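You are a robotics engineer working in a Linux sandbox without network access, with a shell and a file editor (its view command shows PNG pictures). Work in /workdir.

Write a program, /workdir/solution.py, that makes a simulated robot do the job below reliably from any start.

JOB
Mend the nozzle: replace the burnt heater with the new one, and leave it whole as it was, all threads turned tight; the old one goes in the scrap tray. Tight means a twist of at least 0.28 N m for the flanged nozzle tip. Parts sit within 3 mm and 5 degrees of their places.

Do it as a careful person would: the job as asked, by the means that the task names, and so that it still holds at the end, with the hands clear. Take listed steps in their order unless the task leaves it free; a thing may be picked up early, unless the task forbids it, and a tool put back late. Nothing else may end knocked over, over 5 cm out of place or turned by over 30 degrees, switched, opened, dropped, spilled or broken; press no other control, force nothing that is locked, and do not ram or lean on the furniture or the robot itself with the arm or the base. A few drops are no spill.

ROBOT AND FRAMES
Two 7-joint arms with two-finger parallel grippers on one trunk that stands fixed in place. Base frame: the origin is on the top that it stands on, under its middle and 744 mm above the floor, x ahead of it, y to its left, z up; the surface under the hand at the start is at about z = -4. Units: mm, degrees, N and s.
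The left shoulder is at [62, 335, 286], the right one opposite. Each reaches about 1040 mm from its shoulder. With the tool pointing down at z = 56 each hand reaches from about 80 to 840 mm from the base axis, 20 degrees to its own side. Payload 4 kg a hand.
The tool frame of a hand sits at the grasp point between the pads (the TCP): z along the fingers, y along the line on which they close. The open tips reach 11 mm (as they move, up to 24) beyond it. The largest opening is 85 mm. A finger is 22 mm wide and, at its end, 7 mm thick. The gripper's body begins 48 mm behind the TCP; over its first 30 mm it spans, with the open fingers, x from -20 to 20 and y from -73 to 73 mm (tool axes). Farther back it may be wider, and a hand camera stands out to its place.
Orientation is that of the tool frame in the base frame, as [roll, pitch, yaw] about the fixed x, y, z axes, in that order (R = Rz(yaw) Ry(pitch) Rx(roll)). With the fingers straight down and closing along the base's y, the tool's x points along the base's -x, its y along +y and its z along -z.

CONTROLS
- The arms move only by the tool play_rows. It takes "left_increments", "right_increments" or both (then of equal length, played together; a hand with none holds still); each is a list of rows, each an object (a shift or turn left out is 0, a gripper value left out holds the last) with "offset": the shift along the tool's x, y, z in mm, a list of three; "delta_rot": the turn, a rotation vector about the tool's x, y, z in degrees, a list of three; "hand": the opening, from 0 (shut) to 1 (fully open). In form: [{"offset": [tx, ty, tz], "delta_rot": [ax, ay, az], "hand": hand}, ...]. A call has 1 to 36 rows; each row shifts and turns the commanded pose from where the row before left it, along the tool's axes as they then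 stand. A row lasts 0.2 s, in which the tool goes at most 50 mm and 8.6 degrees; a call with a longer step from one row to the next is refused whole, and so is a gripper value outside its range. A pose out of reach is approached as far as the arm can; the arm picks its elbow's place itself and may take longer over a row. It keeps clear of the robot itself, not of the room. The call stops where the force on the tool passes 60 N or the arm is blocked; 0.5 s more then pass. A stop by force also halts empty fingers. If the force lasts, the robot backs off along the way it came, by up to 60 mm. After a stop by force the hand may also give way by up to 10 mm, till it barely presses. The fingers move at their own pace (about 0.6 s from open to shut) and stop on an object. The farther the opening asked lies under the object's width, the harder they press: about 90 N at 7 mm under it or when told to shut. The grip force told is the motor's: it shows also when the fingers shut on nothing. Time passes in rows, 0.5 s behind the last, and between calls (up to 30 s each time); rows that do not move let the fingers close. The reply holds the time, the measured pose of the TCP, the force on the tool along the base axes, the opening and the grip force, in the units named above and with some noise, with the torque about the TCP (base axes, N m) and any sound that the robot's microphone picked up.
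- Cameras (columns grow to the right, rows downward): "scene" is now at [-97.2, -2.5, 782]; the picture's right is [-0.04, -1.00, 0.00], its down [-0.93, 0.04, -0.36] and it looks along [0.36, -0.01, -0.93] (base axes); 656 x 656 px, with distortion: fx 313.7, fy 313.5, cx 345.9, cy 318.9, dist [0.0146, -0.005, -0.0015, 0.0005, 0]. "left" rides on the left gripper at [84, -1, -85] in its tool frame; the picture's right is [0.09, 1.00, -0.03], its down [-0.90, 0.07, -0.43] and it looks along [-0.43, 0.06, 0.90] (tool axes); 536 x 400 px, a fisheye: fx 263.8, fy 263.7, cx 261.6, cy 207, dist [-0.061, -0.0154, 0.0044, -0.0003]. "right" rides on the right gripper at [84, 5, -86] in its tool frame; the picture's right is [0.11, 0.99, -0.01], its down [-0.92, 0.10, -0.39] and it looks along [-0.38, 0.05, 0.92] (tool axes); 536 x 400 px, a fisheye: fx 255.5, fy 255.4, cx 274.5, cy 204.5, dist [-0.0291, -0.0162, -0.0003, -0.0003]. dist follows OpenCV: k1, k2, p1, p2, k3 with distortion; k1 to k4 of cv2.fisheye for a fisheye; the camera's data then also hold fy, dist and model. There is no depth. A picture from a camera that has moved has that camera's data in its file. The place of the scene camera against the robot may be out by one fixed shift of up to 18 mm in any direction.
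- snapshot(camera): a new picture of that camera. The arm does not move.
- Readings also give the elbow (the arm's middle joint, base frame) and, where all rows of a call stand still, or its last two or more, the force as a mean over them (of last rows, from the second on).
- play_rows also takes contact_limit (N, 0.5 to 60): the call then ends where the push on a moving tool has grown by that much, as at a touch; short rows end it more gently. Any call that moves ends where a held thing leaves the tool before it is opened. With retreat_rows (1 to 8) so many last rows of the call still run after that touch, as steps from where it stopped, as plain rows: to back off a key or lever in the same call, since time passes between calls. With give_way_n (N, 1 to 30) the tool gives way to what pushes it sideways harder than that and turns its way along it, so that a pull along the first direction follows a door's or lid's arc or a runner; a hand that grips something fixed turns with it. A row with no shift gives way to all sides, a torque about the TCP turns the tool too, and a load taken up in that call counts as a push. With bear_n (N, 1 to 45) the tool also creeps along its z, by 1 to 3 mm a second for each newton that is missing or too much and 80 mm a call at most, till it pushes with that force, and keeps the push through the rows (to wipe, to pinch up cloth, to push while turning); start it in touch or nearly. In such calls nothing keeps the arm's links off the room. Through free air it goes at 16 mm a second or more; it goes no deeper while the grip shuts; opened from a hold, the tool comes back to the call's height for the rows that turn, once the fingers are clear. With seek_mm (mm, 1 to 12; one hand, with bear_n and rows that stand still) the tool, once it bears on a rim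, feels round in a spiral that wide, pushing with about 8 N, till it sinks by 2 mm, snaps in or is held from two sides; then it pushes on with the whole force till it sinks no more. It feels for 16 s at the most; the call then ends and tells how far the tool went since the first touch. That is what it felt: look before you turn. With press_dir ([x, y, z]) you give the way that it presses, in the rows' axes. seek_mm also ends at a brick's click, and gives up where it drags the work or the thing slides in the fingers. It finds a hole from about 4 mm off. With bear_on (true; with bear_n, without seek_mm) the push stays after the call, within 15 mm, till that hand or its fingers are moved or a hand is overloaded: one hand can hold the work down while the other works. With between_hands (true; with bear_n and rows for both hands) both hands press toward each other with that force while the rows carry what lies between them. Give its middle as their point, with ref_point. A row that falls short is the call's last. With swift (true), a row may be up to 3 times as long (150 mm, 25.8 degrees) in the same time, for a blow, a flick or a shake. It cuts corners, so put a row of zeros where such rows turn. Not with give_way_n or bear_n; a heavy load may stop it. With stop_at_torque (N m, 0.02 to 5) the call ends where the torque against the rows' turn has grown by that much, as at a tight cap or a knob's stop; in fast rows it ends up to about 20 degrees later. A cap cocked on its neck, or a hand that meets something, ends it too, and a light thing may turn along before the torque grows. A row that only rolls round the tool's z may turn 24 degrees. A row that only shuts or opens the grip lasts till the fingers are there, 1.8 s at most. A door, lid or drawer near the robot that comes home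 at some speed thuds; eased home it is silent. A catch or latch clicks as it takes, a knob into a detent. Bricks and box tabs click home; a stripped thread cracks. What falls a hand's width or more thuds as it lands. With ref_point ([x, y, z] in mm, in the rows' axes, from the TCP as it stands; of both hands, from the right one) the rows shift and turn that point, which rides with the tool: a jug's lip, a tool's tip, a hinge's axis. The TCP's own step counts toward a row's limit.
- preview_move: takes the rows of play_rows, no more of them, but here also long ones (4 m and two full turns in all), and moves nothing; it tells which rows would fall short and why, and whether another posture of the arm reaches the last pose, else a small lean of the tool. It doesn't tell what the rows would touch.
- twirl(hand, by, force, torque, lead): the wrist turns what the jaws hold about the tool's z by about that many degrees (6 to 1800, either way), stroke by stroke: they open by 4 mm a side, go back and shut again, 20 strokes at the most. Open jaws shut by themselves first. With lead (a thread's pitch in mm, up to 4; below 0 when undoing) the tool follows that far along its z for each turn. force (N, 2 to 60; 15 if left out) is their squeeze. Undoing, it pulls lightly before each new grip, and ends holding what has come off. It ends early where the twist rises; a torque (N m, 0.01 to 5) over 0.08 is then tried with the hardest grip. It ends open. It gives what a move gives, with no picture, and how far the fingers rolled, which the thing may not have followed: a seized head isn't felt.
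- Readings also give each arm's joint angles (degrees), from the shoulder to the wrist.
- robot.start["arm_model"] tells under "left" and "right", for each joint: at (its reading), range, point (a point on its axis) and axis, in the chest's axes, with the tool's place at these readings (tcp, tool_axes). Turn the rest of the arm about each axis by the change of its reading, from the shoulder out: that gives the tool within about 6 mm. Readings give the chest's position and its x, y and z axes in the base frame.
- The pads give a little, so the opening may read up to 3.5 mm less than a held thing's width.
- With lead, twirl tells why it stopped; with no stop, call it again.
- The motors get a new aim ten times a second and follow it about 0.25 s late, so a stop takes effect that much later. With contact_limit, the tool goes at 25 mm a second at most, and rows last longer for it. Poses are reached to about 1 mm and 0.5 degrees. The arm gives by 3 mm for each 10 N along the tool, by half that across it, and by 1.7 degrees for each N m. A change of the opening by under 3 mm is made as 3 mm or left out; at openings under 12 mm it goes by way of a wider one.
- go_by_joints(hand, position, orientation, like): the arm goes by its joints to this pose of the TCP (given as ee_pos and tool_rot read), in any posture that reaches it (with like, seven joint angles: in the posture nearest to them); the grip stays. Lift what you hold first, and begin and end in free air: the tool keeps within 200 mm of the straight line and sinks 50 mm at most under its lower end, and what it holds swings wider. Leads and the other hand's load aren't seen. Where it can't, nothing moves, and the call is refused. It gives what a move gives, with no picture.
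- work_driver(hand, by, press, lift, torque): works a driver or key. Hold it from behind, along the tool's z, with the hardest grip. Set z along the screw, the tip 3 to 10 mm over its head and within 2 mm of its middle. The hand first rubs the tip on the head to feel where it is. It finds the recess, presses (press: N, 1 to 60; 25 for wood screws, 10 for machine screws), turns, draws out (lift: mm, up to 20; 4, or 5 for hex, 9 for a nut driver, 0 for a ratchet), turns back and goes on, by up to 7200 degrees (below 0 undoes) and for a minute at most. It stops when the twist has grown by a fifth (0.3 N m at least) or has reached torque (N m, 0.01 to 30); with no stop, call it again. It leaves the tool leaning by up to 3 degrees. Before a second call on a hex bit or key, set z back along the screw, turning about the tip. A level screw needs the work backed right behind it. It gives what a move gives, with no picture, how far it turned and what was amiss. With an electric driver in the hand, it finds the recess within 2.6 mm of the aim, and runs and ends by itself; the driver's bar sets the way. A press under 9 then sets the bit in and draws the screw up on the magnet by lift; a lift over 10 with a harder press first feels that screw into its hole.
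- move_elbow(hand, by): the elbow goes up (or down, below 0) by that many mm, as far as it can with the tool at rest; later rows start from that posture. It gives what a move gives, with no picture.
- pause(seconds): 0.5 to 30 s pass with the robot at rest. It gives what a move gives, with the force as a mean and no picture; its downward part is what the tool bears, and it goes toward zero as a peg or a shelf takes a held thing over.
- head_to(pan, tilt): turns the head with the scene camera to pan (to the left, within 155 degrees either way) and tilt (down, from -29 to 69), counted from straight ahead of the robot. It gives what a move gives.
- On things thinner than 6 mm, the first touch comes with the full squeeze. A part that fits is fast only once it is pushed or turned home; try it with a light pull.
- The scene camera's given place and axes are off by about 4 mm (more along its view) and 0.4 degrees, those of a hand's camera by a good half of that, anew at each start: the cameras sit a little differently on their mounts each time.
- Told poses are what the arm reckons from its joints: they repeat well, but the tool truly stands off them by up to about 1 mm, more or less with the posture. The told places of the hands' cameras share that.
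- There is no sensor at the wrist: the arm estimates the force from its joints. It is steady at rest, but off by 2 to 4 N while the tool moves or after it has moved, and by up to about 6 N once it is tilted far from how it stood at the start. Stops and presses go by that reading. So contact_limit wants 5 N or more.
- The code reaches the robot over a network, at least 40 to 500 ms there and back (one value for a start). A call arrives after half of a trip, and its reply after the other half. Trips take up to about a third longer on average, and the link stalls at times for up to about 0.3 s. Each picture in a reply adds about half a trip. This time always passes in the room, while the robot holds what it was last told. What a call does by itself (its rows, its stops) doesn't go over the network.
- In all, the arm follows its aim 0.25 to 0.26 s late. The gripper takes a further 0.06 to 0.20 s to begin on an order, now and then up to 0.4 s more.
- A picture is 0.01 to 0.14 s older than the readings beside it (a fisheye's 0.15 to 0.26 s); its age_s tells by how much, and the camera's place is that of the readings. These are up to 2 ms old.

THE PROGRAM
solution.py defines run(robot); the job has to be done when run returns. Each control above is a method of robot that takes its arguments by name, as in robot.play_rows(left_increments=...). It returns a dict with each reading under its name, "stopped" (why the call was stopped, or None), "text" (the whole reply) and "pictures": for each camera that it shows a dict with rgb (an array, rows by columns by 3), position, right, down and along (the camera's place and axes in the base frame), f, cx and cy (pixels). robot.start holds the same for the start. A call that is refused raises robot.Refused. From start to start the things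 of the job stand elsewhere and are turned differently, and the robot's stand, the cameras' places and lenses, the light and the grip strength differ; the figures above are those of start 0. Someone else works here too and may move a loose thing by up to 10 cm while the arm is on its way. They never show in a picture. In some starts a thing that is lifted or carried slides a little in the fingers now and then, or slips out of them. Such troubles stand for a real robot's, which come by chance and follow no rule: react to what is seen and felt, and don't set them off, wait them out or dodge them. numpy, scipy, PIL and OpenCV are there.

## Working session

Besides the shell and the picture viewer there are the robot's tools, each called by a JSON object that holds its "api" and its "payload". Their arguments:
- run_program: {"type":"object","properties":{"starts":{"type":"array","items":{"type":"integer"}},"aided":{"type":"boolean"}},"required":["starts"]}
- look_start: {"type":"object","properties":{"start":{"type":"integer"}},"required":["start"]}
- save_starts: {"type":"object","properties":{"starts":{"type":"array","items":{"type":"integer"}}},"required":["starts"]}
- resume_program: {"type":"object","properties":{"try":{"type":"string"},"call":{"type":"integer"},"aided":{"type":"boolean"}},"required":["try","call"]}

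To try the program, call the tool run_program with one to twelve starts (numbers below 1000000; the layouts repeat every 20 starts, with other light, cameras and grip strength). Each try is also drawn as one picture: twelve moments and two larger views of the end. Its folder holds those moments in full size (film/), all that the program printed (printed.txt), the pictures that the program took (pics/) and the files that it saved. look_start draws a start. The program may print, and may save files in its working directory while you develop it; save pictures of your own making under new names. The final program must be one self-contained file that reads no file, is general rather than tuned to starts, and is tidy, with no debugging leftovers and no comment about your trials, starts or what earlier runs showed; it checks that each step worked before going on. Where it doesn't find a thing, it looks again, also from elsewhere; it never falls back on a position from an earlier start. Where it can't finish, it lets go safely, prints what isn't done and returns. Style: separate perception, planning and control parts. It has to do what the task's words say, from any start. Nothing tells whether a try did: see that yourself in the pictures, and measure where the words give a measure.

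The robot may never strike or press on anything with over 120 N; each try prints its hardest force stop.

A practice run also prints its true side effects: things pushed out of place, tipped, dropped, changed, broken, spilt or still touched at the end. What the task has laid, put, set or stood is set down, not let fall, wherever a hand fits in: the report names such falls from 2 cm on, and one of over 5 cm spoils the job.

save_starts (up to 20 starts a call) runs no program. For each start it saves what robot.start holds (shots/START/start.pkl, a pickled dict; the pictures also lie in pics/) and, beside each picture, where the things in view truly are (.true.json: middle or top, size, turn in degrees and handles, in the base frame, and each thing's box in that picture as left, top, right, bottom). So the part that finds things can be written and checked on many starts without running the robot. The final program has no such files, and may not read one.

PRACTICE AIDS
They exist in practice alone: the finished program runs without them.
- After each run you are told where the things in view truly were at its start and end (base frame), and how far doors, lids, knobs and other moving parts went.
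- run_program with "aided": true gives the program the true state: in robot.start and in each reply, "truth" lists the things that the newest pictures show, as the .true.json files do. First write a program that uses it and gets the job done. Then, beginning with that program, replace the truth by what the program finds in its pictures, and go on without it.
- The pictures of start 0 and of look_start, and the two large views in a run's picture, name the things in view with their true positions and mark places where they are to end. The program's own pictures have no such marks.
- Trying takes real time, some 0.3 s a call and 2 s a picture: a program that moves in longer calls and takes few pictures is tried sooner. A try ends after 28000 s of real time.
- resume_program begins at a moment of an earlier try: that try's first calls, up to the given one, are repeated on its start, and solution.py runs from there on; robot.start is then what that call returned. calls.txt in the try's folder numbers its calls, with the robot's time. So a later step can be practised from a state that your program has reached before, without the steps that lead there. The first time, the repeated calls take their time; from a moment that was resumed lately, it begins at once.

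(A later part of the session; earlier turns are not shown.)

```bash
        along = (self.UPPER ** 2 - self.FORE ** 2 + length ** 2) / (2 * length)
        line = unit(line)
        return self.shoulder + along * line + np.sqrt(self.UPPER ** 2 - along ** 2) * unit(UP - line * line[2])

    def wrist_angles(self, pose):
        """The forearm's twist, the wrist's bend and the hand's roll."""
        across, closing, along = pose.axes.T
        forearm = unit(self.wrist(pose) - self.elbow(pose))
        hinge = unit(np.cross(forearm, along))
        twist, bend = np.arccos(np.clip([hinge @ heading(self.bearing(pose) + 90), forearm @ along], -1, 1))
        return np.degrees([twist, bend, np.arctan2(hinge @ across, -hinge @ closing)])

    def unwound(self, pose, roll=None):
        """The pose with the yaw, of all that differ by full turns, that goes with the hand's roll."""
        near = self.bearing(pose) + (self.wrist_angles(pose)[2] if roll is None else roll)
        return pose._replace(yaw=near + wrap(pose.yaw - near))

    def strain(self, pose, lift=0):
        """Zero for a pose in easy reach; it grows toward the ends of the joints."""
        line = self.wrist(pose) - self.shoulder
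        twist, bend, roll = self.wrist_angles(pose)
        excess = [4 * (265 - np.linalg.norm(line)), 4 * (np.linalg.norm(line + lift * UP) - 710),
                  twist - 100, 4 * (bend - 106), 2 * (14 - bend), 2 * (abs(roll) - 135)]
        return np.maximum(excess, 0).sum()

    def underside(self, pose):
        elbow = self.elbow(pose)
        links = [stations(self.shoulder, elbow, 30), stations(elbow, self.wrist(pose), 30)]
        points = np.vstack(links) - 55 * UP
        return points[span(points - self.shoulder) > 130]


@functools.lru_cache(maxsize=None)
def hand_points(width, opening):
    """Points on the fingers, as they close from `opening` to `width`, the gripper and its camera."""
    end = finger_length(width)
    side = [grid([-11, -4, 4, 11], np.linspace(width / 2 + 2, opening / 2 + 7, 5), [end])]
    side += [grid([-half, 0, half], [opening / 2 + out - 7, opening / 2 + out], [end - back])
             for back, out, half in ((15, 9, 11), (35, 13, 13), (45, 22, 18), (58, 30, 20))]
    side += [grid([-21, -7, 7, 21], np.linspace(0, max(66, opening / 2 + 32), 7), [-48, -78])]
    side += [grid(np.arange(40, 106, 13), [0, 15, 30, 45], [-78, -130])]
    side += [heading(np.arange(0, 181, 22.5)) * radius + z * UP
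             for radius, z in ((40, -80), (47, -140), (47, -200), (50, -260), (55, -330))]
    points = np.vstack([piece.reshape(-1, 3) for piece in side])
    return np.vstack([points, points * [1, -1, 1]])


def between(start, goal, shift, angle):
    """Poses after `start` up to `goal`, in steps no longer than those given."""
    count = int(np.ceil(max(1, np.linalg.norm(goal.place - start.place) / shift,
                            np.hypot(goal.yaw - start.yaw, goal.tilt - start.tilt) / angle)))
    return [Pose(*(a + (b - a) * k / count for a, b in zip(start, goal))) for k in range(1, count + 1)]


# `lean` is the turn about the closing line that stands the part up, None if no such turn does.
# An `exact` grasp leaves the part's pose well enough known to thread it onto the barrel.
Grasp = namedtuple("Grasp", "cost pose width opening lean exact")
Move = namedtuple("Move", "cost grasp release perch")


class Planner:
    """Chooses poses and routes for one arm among all things but the part in question."""

    def __init__(self, arm, scene, part=None):
        self.arm, self.scene, self.part = arm, scene, part
        self.solid, self.padded = scene.reliefs(part)

    def cost(self, pose, width=85, opening=85, lift=90):
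        """How awkward a pose is: by reach, and by how near the hand and the arm come to things."""
        points = np.vstack([pose.to_room(hand_points(round(width), round(opening))), self.arm.underside(pose)])
        inside, near = (np.clip(relief(points) - points[:, 2], 0, 8) for relief in (self.solid, self.padded))
        return self.arm.strain(pose, lift) + 8 * inside.max() + 0.5 * inside.sum() + 2 * near.max() + 0.1 * near.sum()

    def route(self, start, goal, opening, held=None):
        """Corner poses of the lowest clear way from `start` to `goal`: up, across and down."""
        goal = self.arm.unwound(goal)
        points = hand_points(round(opening), round(opening))
        if held is not None:
            points = np.vstack([points, held.outline[::3]])
        middle = self.arm.unwound(Pose(self.scene.station.place + 150 * UP, (start.yaw + goal.yaw) / 2, 0))
        routes = []
        for extra, turning in ((0, []), (10, [goal._replace(place=start.place)]),
                               (10, [start._replace(place=goal.place)]), (60, [middle])):
            corners = [start, *turning, goal]
            passed = [pose for a, b in zip(corners, corners[1:]) for pose in between(a, b, 12, 6)]
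            level = max(pose.place[2] + (self.padded(room) - room[:, 2]).max() + 14
                        for pose in passed for room in [pose.to_room(points)])
            corners = [pose.raised(max(0, min(level, 400) - pose.place[2])) for pose in corners]
            strain = max(self.arm.strain(pose) for a, b in zip(corners, corners[1:]) for pose in between(a, b, 60, 30))
            routes.append((max(level, min(start.place[2], goal.place[2])) + extra + strain, [*corners, goal]))
        return min(routes, key=lambda pair: pair[0])[1]

    def overviews(self, middle, radius, height, count):
        """For each of several places on a ring, poses from which to look down, the best first."""
        bearing = azimuth(middle - self.arm.shoulder)
        for side in (np.arange(count) + 0.5) * 360 / count - 180:
            options = []
            for share, tilt, swing in itertools.product((1, 0.6, 0.2, -0.3), (0, -20, 20, -35), (0, -45, 45)):
                pose = Pose(at_height(middle + share * radius * heading(bearing + side), height),
                            bearing + np.clip(side + swing, -130, 130), tilt)
                options.append((self.cost(pose, lift=10) + 60 * (1 - share) + 0.5 * abs(tilt) + 0.1 * abs(swing), pose))
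            yield ranked(options)

    def viewpoints(self, spot, start, earlier):
        """Poses for a close look at a spot, the best first; they keep away from `earlier` views of it."""
        options = []
        for yaw, tilt, distance in itertools.product(range(0, 360, 20), (0, -20, 20, -40), (100, 150, 220)):
            pose = Pose(spot, yaw, tilt)
            pose = self.arm.unwound(pose._replace(place=pose.to_room(-distance * UP)))
            eye = pose.to_room(np.array([80, 0, -83]))
            sight = stations(spot, eye, 6)[8:]
            hidden = (self.solid(sight) > sight[:, 2]).any()
            alike = sum(max(0, 1 - np.linalg.norm(unit(eye - spot) - unit(view.eye - spot)) / 0.65) for view in earlier)
            options.append((self.cost(pose, lift=30) + 60 * hidden + 120 * alike + 0.6 * abs(tilt) + 0.2 * distance
                            + 0.02 * abs(pose.yaw - start.yaw), pose))
        return ranked(options)

    def grasp_yaws(self, body):
        """(yaw, extra cost, whether the grip is exact, whether the part can be stood up in it)."""
        exact = body.lean < 5
        if body.lean > 25:
            ways = [(body.direction + flip, 0, False, True) for flip in (0, 180)]
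            return ways + [(body.direction + flip, 20, False, False) for flip in (90, 270) if body.solids is not TIP]
        if body.solids is HEATER:
            ways = [(body.facing + flip + off, 0.5 * abs(off), exact, True)
                    for flip in (0, 180) for off in (0, -15, 15, -30, 30)]
            return ways + [(body.facing + flip, 20, False, True) for flip in (90, 270)]
        return [(yaw, abs(body.axes[:, 2] @ heading(yaw + 90)) * 100, exact, True)
                for yaw in body.facing + np.arange(0, 360, 60 if body.solids is TIP else 15)]

    @staticmethod
    def grip(body, yaw, tilt):
        """The hand's pose and the part's width for a grip, and by how much the ground shortens the hold."""
        pose = Pose(body.place, yaw, tilt)
        _, closing, along = pose.axes.T
        if body.solids is TIP:
            level, steep, _ = heading(pose.lean_of(body) - tilt)
            height, overlap, radius = (3 + 11 * abs(steep) + max(7 * level, -13 * level)) / body.scale - 7.5, 7, 13.4
        elif body.solids is COLLAR:
            height, overlap, radius = 1, 4.6, 21.6
        else:
            height, overlap, radius = (5.6, 15, 19.1) if body.lean < 25 else (0, 12, 19.1)
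        end = body.to_room(height * UP) + overlap * along
        lack = max(0, body.bottom + 2 + 11 * abs(heading(tilt)[1]) - end[2])
        end = end + lack * UP
        sides = np.array([-radius, radius]) * body.scale
        if body.solids is HEATER:
            x, y, z = pose._replace(place=end).to_own(body.outline).T
            sides = np.r_[sides, y[(np.abs(x) < 11) & (z < 0)]]
        width = np.ptp(sides)
        return pose._replace(place=end + closing * (sides.min() + width / 2) - along * finger_length(width)), width, lack

    def grasps(self):
        body, found = self.part.body, []
        if body.lean > 25:
            tilts = range(-70, 50, 10)
        elif body.solids is TIP and span(body.place - self.scene.station.place) < 10:
            tilts = [0]
        else:
            tilts = range(-40, 50, 10)
        for (yaw, extra, exact, rights), tilt in itertools.product(self.grasp_yaws(body), tilts):
            pose, width, lack = self.grip(body, yaw, tilt)
            cost, opening = min((self.cost(pose, width, width + room) + tight, width + room)
                                for room, tight in ((17, 0), (9, 10)))
            found.append(Grasp(cost + extra + 0.6 * abs(tilt) + lack ** 2, pose, width, opening,
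                               pose.lean_of(body) if rights else None, exact))
        return sorted(found, key=lambda grasp: grasp.cost)

    def free_spots(self):
        """Roomy places on the table near the station; between things that stand on it, the table is sure to be."""
        scene, station = self.scene, self.scene.station
        steps = np.arange(-260, 261, 10)
        points = station.place + grid(steps, steps, [0])[:, :, 0]
        rooms = [ndimage.distance_transform_edt(self.solid.heights < station.table + height) * Relief.CELL
                 for height in (3, 60)]
        low, tall = (room[tuple(np.moveaxis(self.solid.cells(points), -1, 0))] for room in rooms)
        standing = np.vstack([body.outline[:, :2] for body in (*scene.bodies(), scene.tray, scene.robot)])
        hull = cv2.convexHull(standing.astype(np.float32))
        inside = np.array([[cv2.pointPolygonTest(hull, tuple(point[:2]), True) for point in row] for row in points])
        reach = span(points - self.arm.shoulder)
        cost = (3 * np.maximum(0, 62 - low) + 0.5 * np.maximum(0, 130 - tall) + np.maximum(0, 20 - inside)
                + 0.3 * np.maximum(0, np.abs(reach - 470) - 130) + 0.05 * span(points - station.place))
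        return [(points[index], cost[index]) for index in peaks(1000 - cost, 7, 6)]

    def releases(self, grasp, held, spot, upright, facing=None):
        """(cost, pose) of each way to set a held part down on a spot, upright or as it lay."""
        pose = grasp.pose._replace(tilt=grasp.pose.tilt - (grasp.lean if upright else 0))
        body = pose.carrying(held)
        target = spot + (body.place[2] - body.bottom) * UP
        for swing in range(0, 360, 20) if facing is None else [facing - body.facing]:
            turned = Pose(target, pose.yaw + swing, pose.tilt)
            turned = self.arm.unwound(turned._replace(place=turned.to_room(-held.place)))
            yield (self.cost(turned, grasp.width, grasp.opening) + 0.3 * abs(turned.tilt)
                   + 0.02 * abs(turned.yaw - self.arm.unwound(grasp.pose).yaw)), turned

    def moves(self, perch=None, to_tray=False, detour=0):
        """Ways to take the part toward its goal, the best first.

        The goal is a perch, the tray, or else any free spot. Where the part cannot go straight to
        a perch or the tray, it is first stood up on a free spot, or failing that laid there.
        """
        scene, body = self.scene, self.part.body
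        grasps, spots, found = self.grasps(), self.free_spots(), []

        def add(usable, places, upright, extra, perch=None):
            facing = perch.facing if perch is not None and body.solids is HEATER else None
            for grasp, (spot, more) in itertools.product(usable if facing is not None else varied(usable), places):
                ways = self.releases(grasp, grasp.pose.holding(body), spot, upright, facing)
                found.extend(Move(grasp.cost + cost + extra + more, grasp, release, perch)
                             for cost, release in sorted(ways, key=lambda way: way[0])[:2])

        righting = [grasp for grasp in grasps if grasp.lean is not None]
        if body.solids is TIP:
            rested = scene.station.rested_tip
            add(righting, [(at_height(rested.place, rested.bottom), 0)], True, 80 + detour, rested)
        else:
            add(righting, spots, True, 80 + detour)
        if body.lean > 25:
            add(grasps, spots, False, 140 + detour)
        if perch is not None:
            add([grasp for grasp in righting if grasp.exact], [(at_height(perch.place, perch.bottom), 0)], True, 0, perch)
        elif to_tray:
            offsets = grid([-25, 0, 25], [-8, 0, 8], [4]).reshape(-1, 3)[::2]
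            add(grasps, [(scene.tray.to_room(offset), 0.2 * span(offset)) for offset in offsets], body.lean < 25, 0)
        return sorted(found, key=lambda move: move.cost)

    def strokes(self, body):
        """For turning the tip: the grip at a stroke's clockwise end and the stroke's length, the best first."""
        options = []
        for flat, length in itertools.product(range(0, 360, 60), (120, 60)):
            pose, width, _ = self.grip(body, body.facing + flat, 0)
            passed = [pose._replace(yaw=pose.yaw + more) for more in range(-30, length + 31, 15)]
            cost = max(self.cost(step, width, width + 17) for step in passed)
            roll = max(abs(self.arm.wrist_angles(step)[2]) for step in passed)
            options.append((cost + 0.1 * roll + 15 * (length < 120), (pose, length)))
        return ranked(options)


def ranked(options):
    return [option for _, option in sorted(options, key=lambda pair: pair[0])]


def varied(grasps):
    """Of grasps sorted by cost, the best one for each angle at which the hand meets the part."""
    best = {}
    for grasp in grasps:
        best.setdefault((grasp.pose.tilt, None if grasp.lean is None else round(grasp.lean / 45)), grasp)
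    return list(best.values())
E
cat > src/h_control.py <<'E'


# ======================================================================================
# Control
# ======================================================================================

class Setback(Exception):
    """A step went wrong, but may be tried again."""


class Dropped(Setback):
    """The held part left the fingers."""


class Failure(Exception):
    """The job cannot be finished."""


class Hand:
    """Moves one hand and takes its pictures."""

    def __init__(self, robot, side):
        model = robot.start["arm_model"][side]
        self.robot, self.side = robot, side
        self.arm = Arm(at_height(model["point"][0], 0) + robot.start["chest position"])
        self.sense = model["axis"][0][2]
        self.camera_error = np.zeros(6)
        self.note(robot.start)

    def read(self, name):
        return self.readings[f"{self.side}_{name}"]

    def note(self, reply):
        self.readings = reply
        self.width = self.read("gripper_width")
        self.axes = Rotation.from_euler("xyz", self.read("tool_rot"), degrees=True).as_matrix()
        tilt = np.degrees(np.arctan2(-self.axes[2, 0], -self.axes[2, 2]))
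        self.pose = self.arm.unwound(Pose(np.array(self.read("ee_pos"), float), azimuth(self.axes[:, 1]) + 90, tilt),
                                     self.sense * self.read("joint angles")[6])

    def play(self, rows, **limit):
        """Play rows; True if the given limit of force or torque ended them."""
        for first in range(0, len(rows), 36):
            self.note(self.robot.play_rows(**{f"{self.side}_increments": rows[first:first + 36]}, **limit))
            stopped = self.readings["stopped"]
            if stopped and "left the tool" in stopped:
                raise Dropped("it slipped out of the fingers")
            if stopped and not limit:
                raise Setback(stopped)
            if stopped:
                return True
        return False

    def rows(self, corners, shift, angle):
        rows, place, axes = [], self.pose.place, self.axes
        for start, goal in zip([self.pose, *corners], corners):
            for pose in between(start, goal, shift, angle):
                rows.append({"offset": ((pose.place - place) @ axes).tolist(),
                             "delta_rot": Rotation.from_matrix(axes.T @ pose.axes).as_rotvec(degrees=True).tolist()})
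                place, axes = pose.place, pose.axes
        return rows

    def can_follow(self, corners):
        rows = [row for row in self.rows(corners, 300, 45) if np.abs([*row.values()]).max() > 1e-6]
        try:
            return "fall short" not in self.robot.preview_move(**{f"{self.side}_increments": rows[:36] or [{}]})["text"]
        except self.robot.Refused:
            return False

    def follow(self, corners, step=32):
        self.play(self.rows(corners, step, 7))
        goal = corners[-1]
        if np.linalg.norm(self.pose.place - goal.place) > 6 or np.abs(self.axes - goal.axes).max() > 0.08:
            raise Setback("the arm fell short of its goal")

    def go(self, pose, step=8):
        """Go straight to a pose nearby."""
        self.follow([pose._replace(yaw=self.pose.yaw + wrap(pose.yaw - self.pose.yaw))], step)

    def feel(self, height, limit=7, step=2.5):
        """Go straight up or down to a height; True if something was met on the way."""
        count = int(abs(height - self.pose.place[2]) / step) + 1
        offset = (height - self.pose.place[2]) / count * self.axes[2]
        return self.play([{"offset": offset.tolist()}] * count, contact_limit=limit)

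    def line_up(self, pose):
        """Come down onto a pose from just above it, correcting sideways at each step."""
        for height in (4, 2, 0):
            self.go(pose.raised(height))
            if span(self.pose.place - pose.place) < 0.4 and np.abs(self.axes - pose.axes).max() < 0.008:
                break

    def seek(self):
        """Bear down and feel round for the hole."""
        self.play([{}] * 4, bear_n=12, seek_mm=5, press_dir=(-self.axes[2]).tolist())

    def roll(self, angle, sink=0.0, step=15, **limit):
        """Turn clockwise as seen from above."""
        count = int(np.ceil(abs(angle) / step))
        return self.play([{"offset": [0, 0, sink / count], "delta_rot": [0, 0, angle / count]}] * count, **limit)

    def set_fingers(self, width):
        self.play([{"hand": float(np.clip(width / 85, 0, 1))}])

    def twist(self):
        self.play([{}] * 2)
        return self.read("ft_torque")[2]

    def swing_to(self, pose):
        """Go by the joints to a pose high in free air, ending with the elbow up."""
        arm = self.arm
        elbow = arm.elbow(pose)
        upper, fore = (np.degrees(np.arctan2(link @ heading(arm.bearing(pose)), link[2])) for link in
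                       (elbow - arm.shoulder, arm.wrist(pose) - elbow))
        joints = [self.sense * arm.bearing(pose), upper, 0, fore - upper, 0, 180 - fore,
                  self.sense * arm.wrist_angles(pose)[2]]
        self.note(self.robot.go_by_joints(hand=self.side, position=pose.place.tolist(), like=list(map(float, joints)),
                                          orientation=Rotation.from_matrix(pose.axes).as_euler("xyz", True).tolist()))

    def look(self):
        self.play([{}])
        picture = self.robot.snapshot(camera=self.side)["pictures"][self.side]
        return View(picture, self.pose, self.width).corrected(self.camera_error)


class Job:
    """The steps of the repair, each checked before the next begins."""

    HIGH = 410
    PITCH = 1.65
    TIGHT = 0.75

    def __init__(self, robot):
        self.robot = robot
        self.hand, self.idle = Hand(robot, "left"), Hand(robot, "right")
        self.scene = None
        self.holding = None

    def steps(self):
        return [("find the nozzle, the tray and the new heater", self.survey),
                ("take off the tip and the collar", self.take_apart),
                ("put the burnt heater in the scrap tray", self.scrap_old_heater),
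                ("fit the new heater, the collar and the tip", self.put_together),
                ("turn the tip tight", self.tighten),
                ("check the finished work", self.inspect)]

    # ---- getting about ---------------------------------------------------------------

    def planner(self, part=None):
        return Planner(self.hand.arm, self.scene, part)

    def straighten_arm(self):
        """Rise clear of everything and put the arm back into its plain posture."""
        hand = self.hand
        hand.feel(self.HIGH - 60, limit=25, step=5)
        bearing = hand.arm.bearing(hand.pose)
        hand.swing_to(Pose(at_height(hand.arm.shoulder + 420 * heading(bearing), self.HIGH), bearing, 0))

    def choose(self, options, corners_of):
        """The first of the options whose way the arm can follow."""
        for afresh in (False, True):
            if afresh:
                self.straighten_arm()
            for option in options[:4] + options[4:40:4]:
                if self.hand.can_follow(corners_of(option)):
                    return option
        raise Setback("the arm cannot reach there")

    def look_from(self, planner, poses):
        hand = self.hand
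        pose = self.choose(poses, lambda pose: planner.route(hand.pose, pose, 85))
        hand.follow(planner.route(hand.pose, pose, 85), step=40)
        if hand.width < 80:
            hand.set_fingers(85)
        view = hand.look()
        self.scene.map.carve(view)
        return view

    def look_over(self, middle, radius, height, count):
        planner = self.planner()
        return [self.look_from(planner, poses) for poses in planner.overviews(middle, radius, height, count)]

    def look_at(self, spot, count=3):
        planner, views = self.planner(), []
        for _ in range(count):
            views.append(self.look_from(planner, planner.viewpoints(spot, self.hand.pose, views)))
        return views

    # ---- finding things --------------------------------------------------------------

    def park(self, hand):
        hand.swing_to(Pose(at_height(hand.arm.shoulder * [1, 1.8, 0] + [170, 0, 0], 470), 180, 0))

    def find_nozzle(self):
        """Look down from one place after another until the station is found."""
        hand, shoulder = self.hand, self.hand.arm.shoulder
        far = [View(self.robot.start["pictures"]["scene"])]
        for each in (self.idle, hand):
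            each.follow([each.pose._replace(place=at_height(each.pose.place, 440))])
        far.append(self.idle.look())
        near = [hand.look()]
        self.park(self.idle)
        for x, y, roll in ((300, -90, -110), (330, 130, 60), (560, 200, -70), (150, -140, 0), (420, 480, 0)):
            place = np.array([x, y, self.HIGH], float)
            hand.swing_to(Pose(place, azimuth(place - shoulder) + roll, 0))
            near.append(hand.look())
            station = find_station(far + near, near) if len(near) > 2 else None
            if station:
                return station, far[1:] + near
        raise Failure("the nozzle was not found")

    def choose_hand(self, station):
        def strain(hand):
            return sum(hand.arm.strain(Pose(place, azimuth(place - hand.arm.shoulder), 0), lift=90)
                       for place in (station.tip.place, station.rested_tip.place))
        if strain(self.hand) > strain(self.idle) + 40:
            self.hand, self.idle = self.idle, self.hand
            self.park(self.idle)
            bearing = azimuth(station.place - self.hand.arm.shoulder)
            self.hand.swing_to(Pose(at_height(self.hand.arm.shoulder + 420 * heading(bearing), self.HIGH), bearing, 0))

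    def touch_rest(self):
        """The table's height, from a light touch on the bolted rest."""
        hand, planner, rest = self.hand, self.planner(), self.scene.station.rest
        place = rest.place + (15.5 + finger_length(20)) * UP
        poses = ranked((planner.cost(pose.raised(3), 20, 20), pose.raised(14))
                       for pose in (Pose(place, rest.facing + yaw, 0) for yaw in range(0, 360, 30)))
        hand.set_fingers(20)
        pose = self.choose(poses, lambda pose: planner.route(hand.pose, pose, 20))
        hand.follow(planner.route(hand.pose, pose, 20))
        touched = hand.feel(place[2] - 12, limit=6, step=1)
        table = hand.pose.place[2] - finger_length(hand.width) - 15.5
        hand.go(pose.raised(40), step=20)
        return table if touched and abs(table - rest.place[2]) < 10 else None

    def measure_station(self):
        """Fit the station closely, and with it the error in the mounting of the hand's camera."""
        scene, station = self.scene, self.scene.station
        views = self.look_at(0.75 * station.collar.place + 0.25 * station.rested_tip.place, 5)
        scene.station, error = station.fitted(views, (9, 6, 4, 3, 2, 2))
        table = self.touch_rest()
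        if table is not None:
            felt = scene.station.changed(np.array([0, 0, table - scene.station.table, 0, 0]))
            scene.station, error = felt.fitted(views, (8, 5, 3, 2, 2), height_spread=0.05)
        self.hand.camera_error = error
        views = [view.corrected(error) for view in views]
        scene.collar.body, scene.old.body = scene.station.collar, scene.station.heater
        scene.tip.body = scene.station.tip._replace(solids=TIP)
        score, scene.tip.body = scene.confirm(scene.tip, views)
        if score < 0.25:
            raise Failure("the nozzle could not be measured")

    def survey(self):
        station, views = self.find_nozzle()
        self.choose_hand(station)
        scene = self.scene = Scene(station, [self.hand.arm.shoulder, self.idle.arm.shoulder])
        for view in views:
            scene.map.carve(view)
        views = self.look_over(station.place, 200, self.HIGH, 8) + self.look_over(station.place, -60, self.HIGH, 3)
        scene.tray = find_tray(views, station.table)
        self.measure_station()
        views = [view.corrected(self.hand.camera_error) for view in views]
        scene.tray = find_tray(views, scene.station.table)
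        if scene.tray is None:
            self.locate_tray()
        for score, body in scene.search(scene.new, views, station.place, 430)[:1]:
            scene.new.body = body if score > scene.LIKELY else None
        if scene.new.body is None:
            self.locate(scene.new, station.place)

    def locate_tray(self):
        scene = self.scene
        middle = (scene.tray or scene.station).place
        for radius, height, count in ((30, 250, 2), (150, self.HIGH, 4), (330, self.HIGH, 6)):
            tray = find_tray(self.look_over(middle, radius, height, count), scene.station.table)
            if tray:
                scene.tray = tray
                return
        raise Failure("the scrap tray was not found")

    def examine(self, part, spot):
        """Look closely at a spot from several sides; True if the part is there or near it."""
        scene = self.scene
        for _ in range(3):
            views = self.look_at(spot)
            found = [scene.confirm(part, views)] if part.body is not None else []
            if not found or found[0][0] < scene.SURE:
                found += scene.search(part, views, spot, 140)
            score, body = max(found, key=lambda pair: pair[0], default=(0, None))
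            part.body = body if score > scene.LIKELY else None
            if part.body is None or np.linalg.norm(body.place - spot) < 45:
                break
            spot = body.place
        return part.body is not None

    def locate(self, part, last_seen):
        """Find a part: first where it is thought to be, then in ever wider rings."""
        scene = self.scene
        if part.body is not None and self.examine(part, part.body.place):
            return
        for ring, height, count, radius in ((40, 270, 3, 220), (190, self.HIGH, 6, 430), (330, self.HIGH, 8, 600)):
            views = self.look_over(last_seen, ring, height, count)
            for score, body in scene.search(part, views, last_seen, radius)[:2]:
                part.body = body if score > 0.25 else None
                if part.body is not None and self.examine(part, body.place):
                    return
        raise Failure(f"the {part.name} was not found")

    # ---- moving parts ----------------------------------------------------------------

    def reach_for(self, part, pose, opening):
        """Bring the open fingers round a part, after a last look that it is still there."""
        hand, others = self.hand, self.scene.bodies(part)
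        above = pose.raised(50)
        hand.follow(self.planner().route(hand.pose, above, hand.width))
        view = hand.look()
        by = fit_edges([view], lambda by: [part.body.moved(by)], [2, 2, 0.3], others, (3, 2, 2))
        support, count = edge_support([view], part.body.moved(by), others)
        if count > 40 and (support < 0.33 or span(by) > 3.5):
            raise Setback("it is no longer where it was")
        hand.set_fingers(opening)
        hand.line_up(above.raised(-8))
        if hand.feel(pose.place[2], limit=9, step=4) and hand.pose.place[2] > pose.place[2] + 3:
            raise Setback("the fingers met something on the way down")

    def close_on(self, part, width, opening, slack=4.0):
        """Grip a part, and check by its width that it lies between the pads as planned."""
        hand = self.hand
        hand.set_fingers(width - 8)
        self.holding = part, opening
        if not -3.5 < hand.width - width < slack:
            self.let_go()
            raise Setback("the fingers did not close on it as planned")

    def let_go(self):
        (_, opening), self.holding = self.holding, None
        self.hand.set_fingers(opening)

    def unscrew(self):
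        """Undo the tip stroke by stroke until a light pull lifts it; ends holding it."""
        hand, tip, station = self.hand, self.scene.tip, self.scene.station
        pose, length, width = self.grip_tip()
        for _ in range(2400 // length):
            rise = self.PITCH * length / 360
            hand.roll(-length, -rise)
            before = hand.pose.place[2]
            hand.play([{"offset": [0, 0, -1.5]}] * 2)
            if hand.pose.place[2] - before > 1.5:
                return pose.holding(tip.body)._replace(axes=np.diag([1.0, -1, -1]))
            hand.play([{"offset": [0, 0, 3]}])
            self.let_go()
            hand.roll(length, step=20)
            pose, tip.body = pose.raised(rise), tip.body.moved(rise * UP)
            hand.go(pose)
            self.close_on(tip, width, width + 17)
        self.let_go()
        raise Setback("it did not come loose")

    def grip_tip(self):
        """Take the tip on the barrel by two flats; gives the grip, the stroke that fits there, and the width."""
        hand, tip, planner = self.hand, self.scene.tip, self.planner(self.scene.tip)
        tip.body = tip.body._replace(place=at_height(self.scene.station.place, tip.body.place[2]),
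                                     axes=attitude(tip.body.facing))
        pose, length = self.choose(planner.strokes(tip.body), lambda way: planner.route(hand.pose, way[0], 50))
        width = 26.8 * tip.body.scale
        self.reach_for(tip, pose, width + 17)
        self.close_on(tip, width, width + 17, slack=2.0)
        return pose, length, width

    def lower(self, pose, depth):
        """Lower a held part onto or into its place; True if it went all the way."""
        hand = self.hand
        hand.line_up(pose.raised(depth + 6))
        touched = hand.feel(pose.place[2] - 8)
        if depth and hand.pose.place[2] > pose.place[2] + 3:
            hand.seek()
            if hand.pose.place[2] > pose.place[2] + 3:
                hand.feel(pose.place[2] - 4)
        elif not touched:
            hand.feel(pose.place[2] - 16)
        return hand.pose.place[2] < pose.place[2] + (7 if depth else 10)

    def carry_out(self, part, move):
        """Pick a part up and set it down as planned."""
        hand, scene, grasp, planner = self.hand, self.scene, move.grasp, self.planner(part)
        goal = move.release.carrying(grasp.pose.holding(part.body))
        if part is scene.tip and span(part.body.place - scene.station.place) < 10:
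            held = self.unscrew()
        else:
            self.reach_for(part, grasp.pose, grasp.opening)
            self.close_on(part, grasp.width, grasp.opening, slack=2.5 if grasp.exact else 6)
            held = hand.pose.holding(part.body)
            held.place[1] = grasp.pose.to_own(part.body.place)[1]
        first_seen = find_in_hand(held, hand.look(), [0])
        clear = max(planner.solid(part.body.place) - part.body.bottom, 0) + 12
        if hand.feel(hand.pose.place[2] + clear, limit=30, step=5):
            raise Setback("it is caught on something")

        def release_pose():
            pose = move.release
            if goal.lean < 10:
                pose = pose._replace(tilt=pose.tilt - pose.lean_of(pose.carrying(held)))
            return pose._replace(place=goal.place - pose.axes @ held.place)

        depth = max(planner.solid(goal.place) - goal.bottom, 0) if move.perch is not None else 0
        for _ in range(3):
            hand.follow(planner.route(hand.pose, release_pose().raised(depth + 18), hand.width, held))
            seen = find_in_hand(first_seen, hand.look(), [0, 3, 6, 10])
            swing = Rotation.from_matrix(seen.axes @ first_seen.axes.T).as_rotvec(degrees=True)
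            if np.linalg.norm(seen.place - first_seen.place) > 1.5 or abs(swing[1]) > 2.5:
                held, first_seen = held.moved(seen.place - first_seen.place, swing), seen
            if self.lower(release_pose(), depth):
                part.body = hand.pose.carrying(held)._replace(place=goal.place)
                self.let_go()
                hand.feel(hand.pose.place[2] + 45, limit=25, step=5)
                return
        raise Setback("it did not go into its place")

    def put_aside(self):
        """Set down whatever is still in the fingers on a free spot."""
        hand, (part, _) = self.hand, self.holding
        planner = self.planner(part)
        poses = [Pose(spot + 75 * UP, azimuth(spot - hand.arm.shoulder) + roll, hand.pose.tilt)
                 for spot, _ in planner.free_spots()[:3] for roll in range(-120, 121, 60)]
        load = Body(HEATER, 20 * UP, np.eye(3), 1.2)
        try:
            if not hand.feel(hand.pose.place[2] + 60, limit=20, step=5):
                pose = ranked((planner.cost(pose.raised(-45)), pose) for pose in poses)[0]
                hand.follow(planner.route(hand.pose, pose, hand.width, load))
            hand.feel(self.scene.station.table + 10)
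        except Setback as setback:
            print(f"Setting the {part.name} aside: {setback}.")
        part.body = None
        self.let_go()

    def bring(self, part, arrived, **goal):
        """Move a part until it is seen to have arrived, finding it anew after each setback."""
        hand, last_seen, detours = self.hand, part.body.place, 0
        for _ in range(12):
            try:
                self.locate(part, last_seen)
                last_seen = part.body.place
                if goal.get("to_tray"):
                    self.locate_tray()
                if arrived(part.body):
                    return
                planner = self.planner(part)

                def way(move):
                    there = planner.route(hand.pose, move.grasp.pose, move.grasp.opening)
                    return there + planner.route(there[-1], move.release, move.grasp.width,
                                                 move.grasp.pose.holding(part.body))
                move = self.choose(planner.moves(detour=40 * detours, **goal), way)
                self.carry_out(part, move)
                last_seen, detours = part.body.place, detours + 1
            except Setback as setback:
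                print(f"The {part.name}: {setback}; trying again.")
                if self.holding and isinstance(setback, Dropped):
                    part.body, self.holding, detours = None, None, 0
                elif self.holding:
                    self.put_aside()
                if part.body is None:
                    last_seen = hand.pose.place
                hand.feel(hand.pose.place[2] + 50, limit=25, step=5)
        raise Failure(f"the {part.name} could not be brought to its place")

    def seat(self, part, perch):
        self.bring(part, lambda body: sits_on(body, perch), perch=perch)

    # ---- the repair ------------------------------------------------------------------

    def take_apart(self):
        scene = self.scene
        self.seat(scene.tip, scene.station.rested_tip)
        self.bring(scene.collar, lambda body: body.bottom < scene.station.table + 2.5 and body.lean < 5
                   and scene.margin_in_tray(body.place) < 0)

    def scrap_old_heater(self):
        scene = self.scene
        self.bring(scene.old, lambda body: scene.margin_in_tray(body.place) > 18
                   and body.bottom < scene.station.table + 10, to_tray=True)

    def put_together(self):
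        scene, station = self.scene, self.scene.station
        self.seat(scene.new, station.heater)
        self.seat(scene.collar, station.collar)
        self.seat(scene.tip, station.loose_tip)

    def screw_in(self):
        """Turn the tip in with a light grip until it binds, then on with a hard one until it is tight."""
        hand, tip = self.hand, self.scene.tip
        pose, length, width = self.grip_tip()
        for _ in range(2400 // length):
            flat = hand.pose.yaw
            self.let_go()
            hand.go(pose._replace(yaw=pose.yaw + length + wrap(flat - pose.yaw, 60)))
            start, idle_twist = hand.pose.yaw, max(hand.twist(), 0)
            hand.set_fingers(width - 4)
            self.holding = tip, width + 17
            hand.roll(4, 0.7)
            if hand.roll(length - 4, self.PITCH * length / 360, step=8, stop_at_torque=0.5):
                hand.set_fingers(width - 12)
                for _ in range(20):
                    if hand.twist() - idle_twist > self.TIGHT:
                        self.let_go()
                        tip.body = self.scene.station.tip._replace(solids=TIP, axes=attitude(hand.pose.yaw))
                        return
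                    hand.roll(1)
            pose = pose.raised(-self.PITCH * (start - hand.pose.yaw) / 360)
        raise Setback("it did not come tight")

    def tighten(self):
        hand, tip, station = self.hand, self.scene.tip, self.scene.station
        for _ in range(4):
            try:
                self.screw_in()
                hand.feel(hand.pose.place[2] + 50, limit=25, step=5)
                return
            except Setback as setback:
                print(f"The {tip.name}: {setback}; trying again.")
                if self.holding:
                    self.let_go()
                hand.feel(hand.pose.place[2] + 50, limit=25, step=5)
                self.seat(tip, station.loose_tip)
        raise Failure("the tip could not be turned tight")

    def faults(self):
        """The names of the nozzle's parts that are not seen in their places."""
        scene, station = self.scene, self.scene.station
        views = self.look_at(station.collar.place, 4)
        wrong = []
        for part, seat in ((scene.tip, station.tip), (scene.collar, station.collar), (scene.new, station.heater)):
            score, body = scene.confirm(part, views)
            askew = part is scene.new and abs(wrap(body.facing - seat.facing)) > 4.5
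            if score < 0.25 or askew or np.linalg.norm(body.place - seat.place) > 2.8:
                wrong.append(part.name)
        return wrong

    def inspect(self):
        wrong = self.faults()
        if wrong:
            print(f"Out of place: {', '.join(wrong)}; fitting the parts again.")
            self.take_apart()
            self.put_together()
            self.tighten()
            wrong = self.faults()
        self.scrap_old_heater()
        if wrong:
            raise Failure(f"out of place: {', '.join(wrong)}")

    def withdraw(self):
        """Leave nothing in the fingers, and lift the hand clear of the work."""
        if self.holding:
            self.put_aside()
        self.hand.feel(max(self.hand.pose.place[2], 300), limit=25, step=5)


def sits_on(body, perch):
    """Whether a part is on a perch; a heater must also face its way, and the tip may be screwed part way in."""
    offset = body.place - perch.place
    if body.solids is TIP:
        return span(offset) < 4 and -6 < offset[2] < 3 and body.lean < 9
    askew = body.solids is HEATER and abs(wrap(body.facing - perch.facing)) > 2.5
    return span(offset) < 2.5 and abs(offset[2]) < 2.5 and body.lean < 4 and not askew


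def run(robot):
    job = Job(robot)
    steps = job.steps()
    try:
        while steps:
            steps[0][1]()
            steps.pop(0)
        print("The nozzle is mended.")
    except (Failure, Setback, robot.Refused) as reason:
        print(f"Stopped: {reason}. Not done: {'; '.join(name for name, _ in steps)}.")
    try:
        job.withdraw()
    except (Setback, robot.Refused) as reason:
        print(f"The hand could not be lifted clear: {reason}.")
E
cat > dev/tail.py <<'E'


# ---------------------------------------------------------------- development harness
import pickle as _pk, time as _tm, traceback as _tb
np.set_printoptions(precision=1, suppress=True, linewidth=200)
_LOG=[]; _J=[]; _TRUTH={}
def _b(b): return 'None' if b is None else '%s lean %.0f dir %.0f face %.1f'%(b.place,b.lean,b.direction,b.facing)
def _p(p): return '%s y%.0f t%.0f'%(p.place,p.yaw,p.tilt)
def _t(part):
    t=_TRUTH.get({'nozzle tip':'flanged nozzle tip'}.get(part.name,part.name)); return '' if not t else 'TRUE %s face %.0f tilt %s'%(t['centre'],wrap(t['yaw']-90),t['tilt'])
class _Proxy:
    def __init__(s,r): s.r=r; s.start=r.start; s.Refused=r.Refused; s.n=0
    def __getattr__(s,name):
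        def call(**kw):
            s.n+=1
            try: r=getattr(s.r,name)(**kw)
            except s.r.Refused as e: print('  REFUSED',name,e); raise
            if name=='snapshot':
                h=[x for x in (_J[0].hand,_J[0].idle) if x.side==kw['camera']][0]; T={t['name']:t for t in r.get('truth',[])}; _TRUTH.update(T)
                _LOG.append(dict(tag=str(s.n),pic=r['pictures'][h.side],truth=T,p=h.pose.place,R=h.axes,w=h.width,cam=h.side,err=h.camera_error)); print('  #%d pic %d'%(s.n,len(_LOG)-1))
            elif name=='preview_move':
                if 'every' not in r['text']: print('  PREVIEW',r['text'][:150])
            else:
                d=kw.get('hand') or ('left' if 'left_increments' in kw else 'right'); rows=kw.get(d+'_increments',[])
                if rows!=[{}]:
                    ex=[x[:130] for x in r['text'].split('\n') if not x.startswith(('left_','right_','chest','head ','t:','left joints','right joints'))]
                    print('  #%d'%s.n,r['t'],len(rows),*[k[:7] for k in kw if 'incr' not in k],np.array(r[d+'_ee_pos']),np.array(r[d+'_tool_rot']),'F',np.array(r[d+'_ft_force']),'Tz',r[d+'_ft_torque'][2],'w',r[d+'_gripper_width'],'q',np.round(r[d+'_joint angles']).astype(int),'el',round(r[d+'_elbow'][2]),*ex)
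            return r
        return call
def _wrap(owner,name,say):
    f=getattr(owner,name) if owner else globals()[name]
    def g(*a,**k):
        t=_tm.process_time(); r=f(*a,**k); print(name.upper(),say(r,*a,**k),'(%.1fs)'%(_tm.process_time()-t)); return r
    if owner: setattr(owner,name,g)
    else: globals()[name]=g
_wrap(Scene,'confirm',lambda r,s,part,v:'%s %.2f %s %s'%(part.name,r[0],_b(r[1]),_t(part)))
_wrap(Scene,'search',lambda r,s,part,*a:'%s %s %s'%(part.name,['%.2f %s'%(x[0],_b(x[1])) for x in r[:3]],_t(part)))
_wrap(Station,'fitted',lambda r,*a,**k:'%s front %.1f s %.3f err %s'%(r[0].place,r[0].front,r[0].scale,r[1]))
_wrap(Planner,'moves',lambda r,*a,**k:['%.0f(%.0f) %s w%.0f o%.0f -> %s'%(m.cost,m.grasp.cost,_p(m.grasp.pose),m.grasp.width,m.grasp.opening,_p(m.release)) for m in r[:1]])
_wrap(Job,'touch_rest',lambda r,s:r)
_wrap(Job,'lower',lambda r,s,pose,depth:'%s depth %.0f off %s'%(r,depth,s.hand.pose.place-pose.place))
_wrap(None,'find_in_hand',lambda r,held,*a:'%s moved %s swing %.1f'%(r.place,r.place-held.place,Rotation.from_matrix(r.axes@held.axes.T).as_rotvec(degrees=True)[1]))
_wrap(None,'find_tray',lambda r,*a:r and r.place)
_init=Job.__init__
def _i(s,r): _J.append(s); _init(s,r)
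Job.__init__=_i
_run=run
def run(robot):
    t=_tm.time()
    try: _run(_Proxy(robot))
    except Exception: print('CRASH',_tb.format_exc())
    finally:
        _pk.dump(_LOG,open('log.pkl','wb'))
        if _J[0].scene: np.save('relief.npy',_J[0].scene.reliefs()[0].heights[::2,::2])
    print('REAL %.0f CPU %.0f'%(_tm.time()-t,_tm.process_time())+'\n'*3000)
E
cat > dev/build.sh <<'E'
#!/bin/bash
# usage: build.sh [extra dev files...]
cd /workdir; cat src/[a-z]_*.py "$@" > solution.py; python -c "import solution" && wc -l solution.py
E
chmod +x dev/build.sh; dev/build.sh dev/tail.py; df -h /workdir | tail -1
```

```text
1696 solution.py
/dev/vda        252G  2.6G   79G   4% /
```

{"api": "run_program", "payload": {"starts": [4], "aided": true}}

```text
start 4: the program crashed; ended at 33 s after 13 calls; force stops 0; side effects: none; picture: runs/013_start4/film.png
truly, at the start (base frame, mm): new heater middle [271.0, -176.0, 17.0], turned 174.0 degrees; retaining collar middle [255.0, -41.0, 84.0], turned -83.0 degrees; flanged nozzle tip middle [255.0, -41.0, 103.0], turned -129.0 degrees; burnt heater middle [252.0, -41.0, 59.0], turned -83.0 degrees; scrap tray top [287.0, 194.0, 1.0], turned -95.0 degrees; leaflet middle [534.0, 22.0, 125.0], turned -95.0 degrees; scrap tray middle [287.0, 194.0, 12.0], turned -95.0 degrees; steel flask middle [401.0, 466.0, 118.0], turned 78.0 degrees
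truly, at the end (base frame, mm): new heater middle [271.0, -176.0, 17.0], turned 174.0 degrees; retaining collar middle [255.0, -41.0, 84.0], turned -83.0 degrees; flanged nozzle tip middle [255.0, -41.0, 103.0], turned -129.0 degrees; burnt heater middle [252.0, -41.0, 59.0], turned -83.0 degrees; scrap tray top [287.0, 194.0, 1.0], turned -95.0 degrees; leaflet middle [534.0, 22.0, 125.0], turned -95.0 degrees; scrap tray middle [287.0, 194.0, 12.0], turned -95.0 degrees
0.9  -3.8] front 186.6 s 1.009 err [-0.3  1.1  2.3 -0.   0.1 -0.2] (0.6s)
FITTED [ 696.7 -571.     9. ] front 73.9 s 0.707 err [-0.  -0.7  0.7 -0.2 -0.1  0.1] (0.5s)
FITTED [ 666.1 -585.8    3.6] front 70.6 s 0.812 err [-0.1 -1.9 -2.6 -0.5 -0.1  0.2] (0.5s)
FITTED [257.7 -23.3  -9. ] front 359.3 s 0.903 err [-1.1  0.8  1.   0.2  0.3 -0.1] (0.5s)
CRASH Traceback (most recent call last):
  File "solution.py", line 1691, in run
    try: _run(_Proxy(robot))
         ~~~~^^^^^^^^^^^^^^^
  File "solution.py", line 1633, in run
    steps[0][1]()
    ~~~~~~~~~~~^^
  File "solution.py", line 1320, in survey
    views = self.look_over(station.place, 200, self.HIGH, 8) + self.look_over(station.place, -60, self.HIGH, 3)
            ~~~~~~~~~~~~~~^^^^^^^^^^^^^^^^^^^^^^^^^^^^^^^^^^
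  File "solution.py", line 1241, in look_over
    planner = self.planner()
  File "solution.py", line 1211, in planner
    return Planner(self.hand.arm, self.scene, part)
  File "solution.py", line 879, in __init__
    self.solid, self.padded = scene.reliefs(part)
                              ~~~~~~~~~~~~~^^^^^^
  File "solution.py", line 731, in reliefs
    return Relief(heights, [*known, self.robot]), Relief(padded, [*known, self.robot], margin=3)
           ~~~~~~^^^^^^^^^^^^^^^^^^^^^^^^^^^^^^^
  File "solution.py", line 588, in __init__
    under = cv2.fillConvexPoly(np.zeros(self.heights.shape, np.uint8), rim, 1)
cv2.error: OpenCV(4.12.0) /io/opencv/modules/imgproc/src/drawing.cpp:2404: error: (-215:Assertion failed) points.checkVector(2, CV_32S) >= 0 in function 'fillConvexPoly'


Traceback (most recent call last):
  File "solution.py", line 1695, in run
    if _J[0].scene: np.save('relief.npy',_J[0].scene.reliefs()[0].heights[::2,::2])
                                         ~~~~~~~~~~~~~~~~~~~^^
  File "solution.py", line 731, in reliefs
    return Relief(heights, [*known, self.robot]), Relief(padded, [*known, self.robot], margin=3)
           ~~~~~~^^^^^^^^^^^^^^^^^^^^^^^^^^^^^^^
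  File "solution.py", line 588, in __init__
    under = cv2.fillConvexPoly(np.zeros(self.heights.shape, np.uint8), rim, 1)
cv2.error: OpenCV(4.12.0) /io/opencv/modules/imgproc/src/drawing.cpp:2404: error: (-215:Assertion failed) points.checkVector(2, CV_32S) >= 0 in function 'fillConvexPoly'
```

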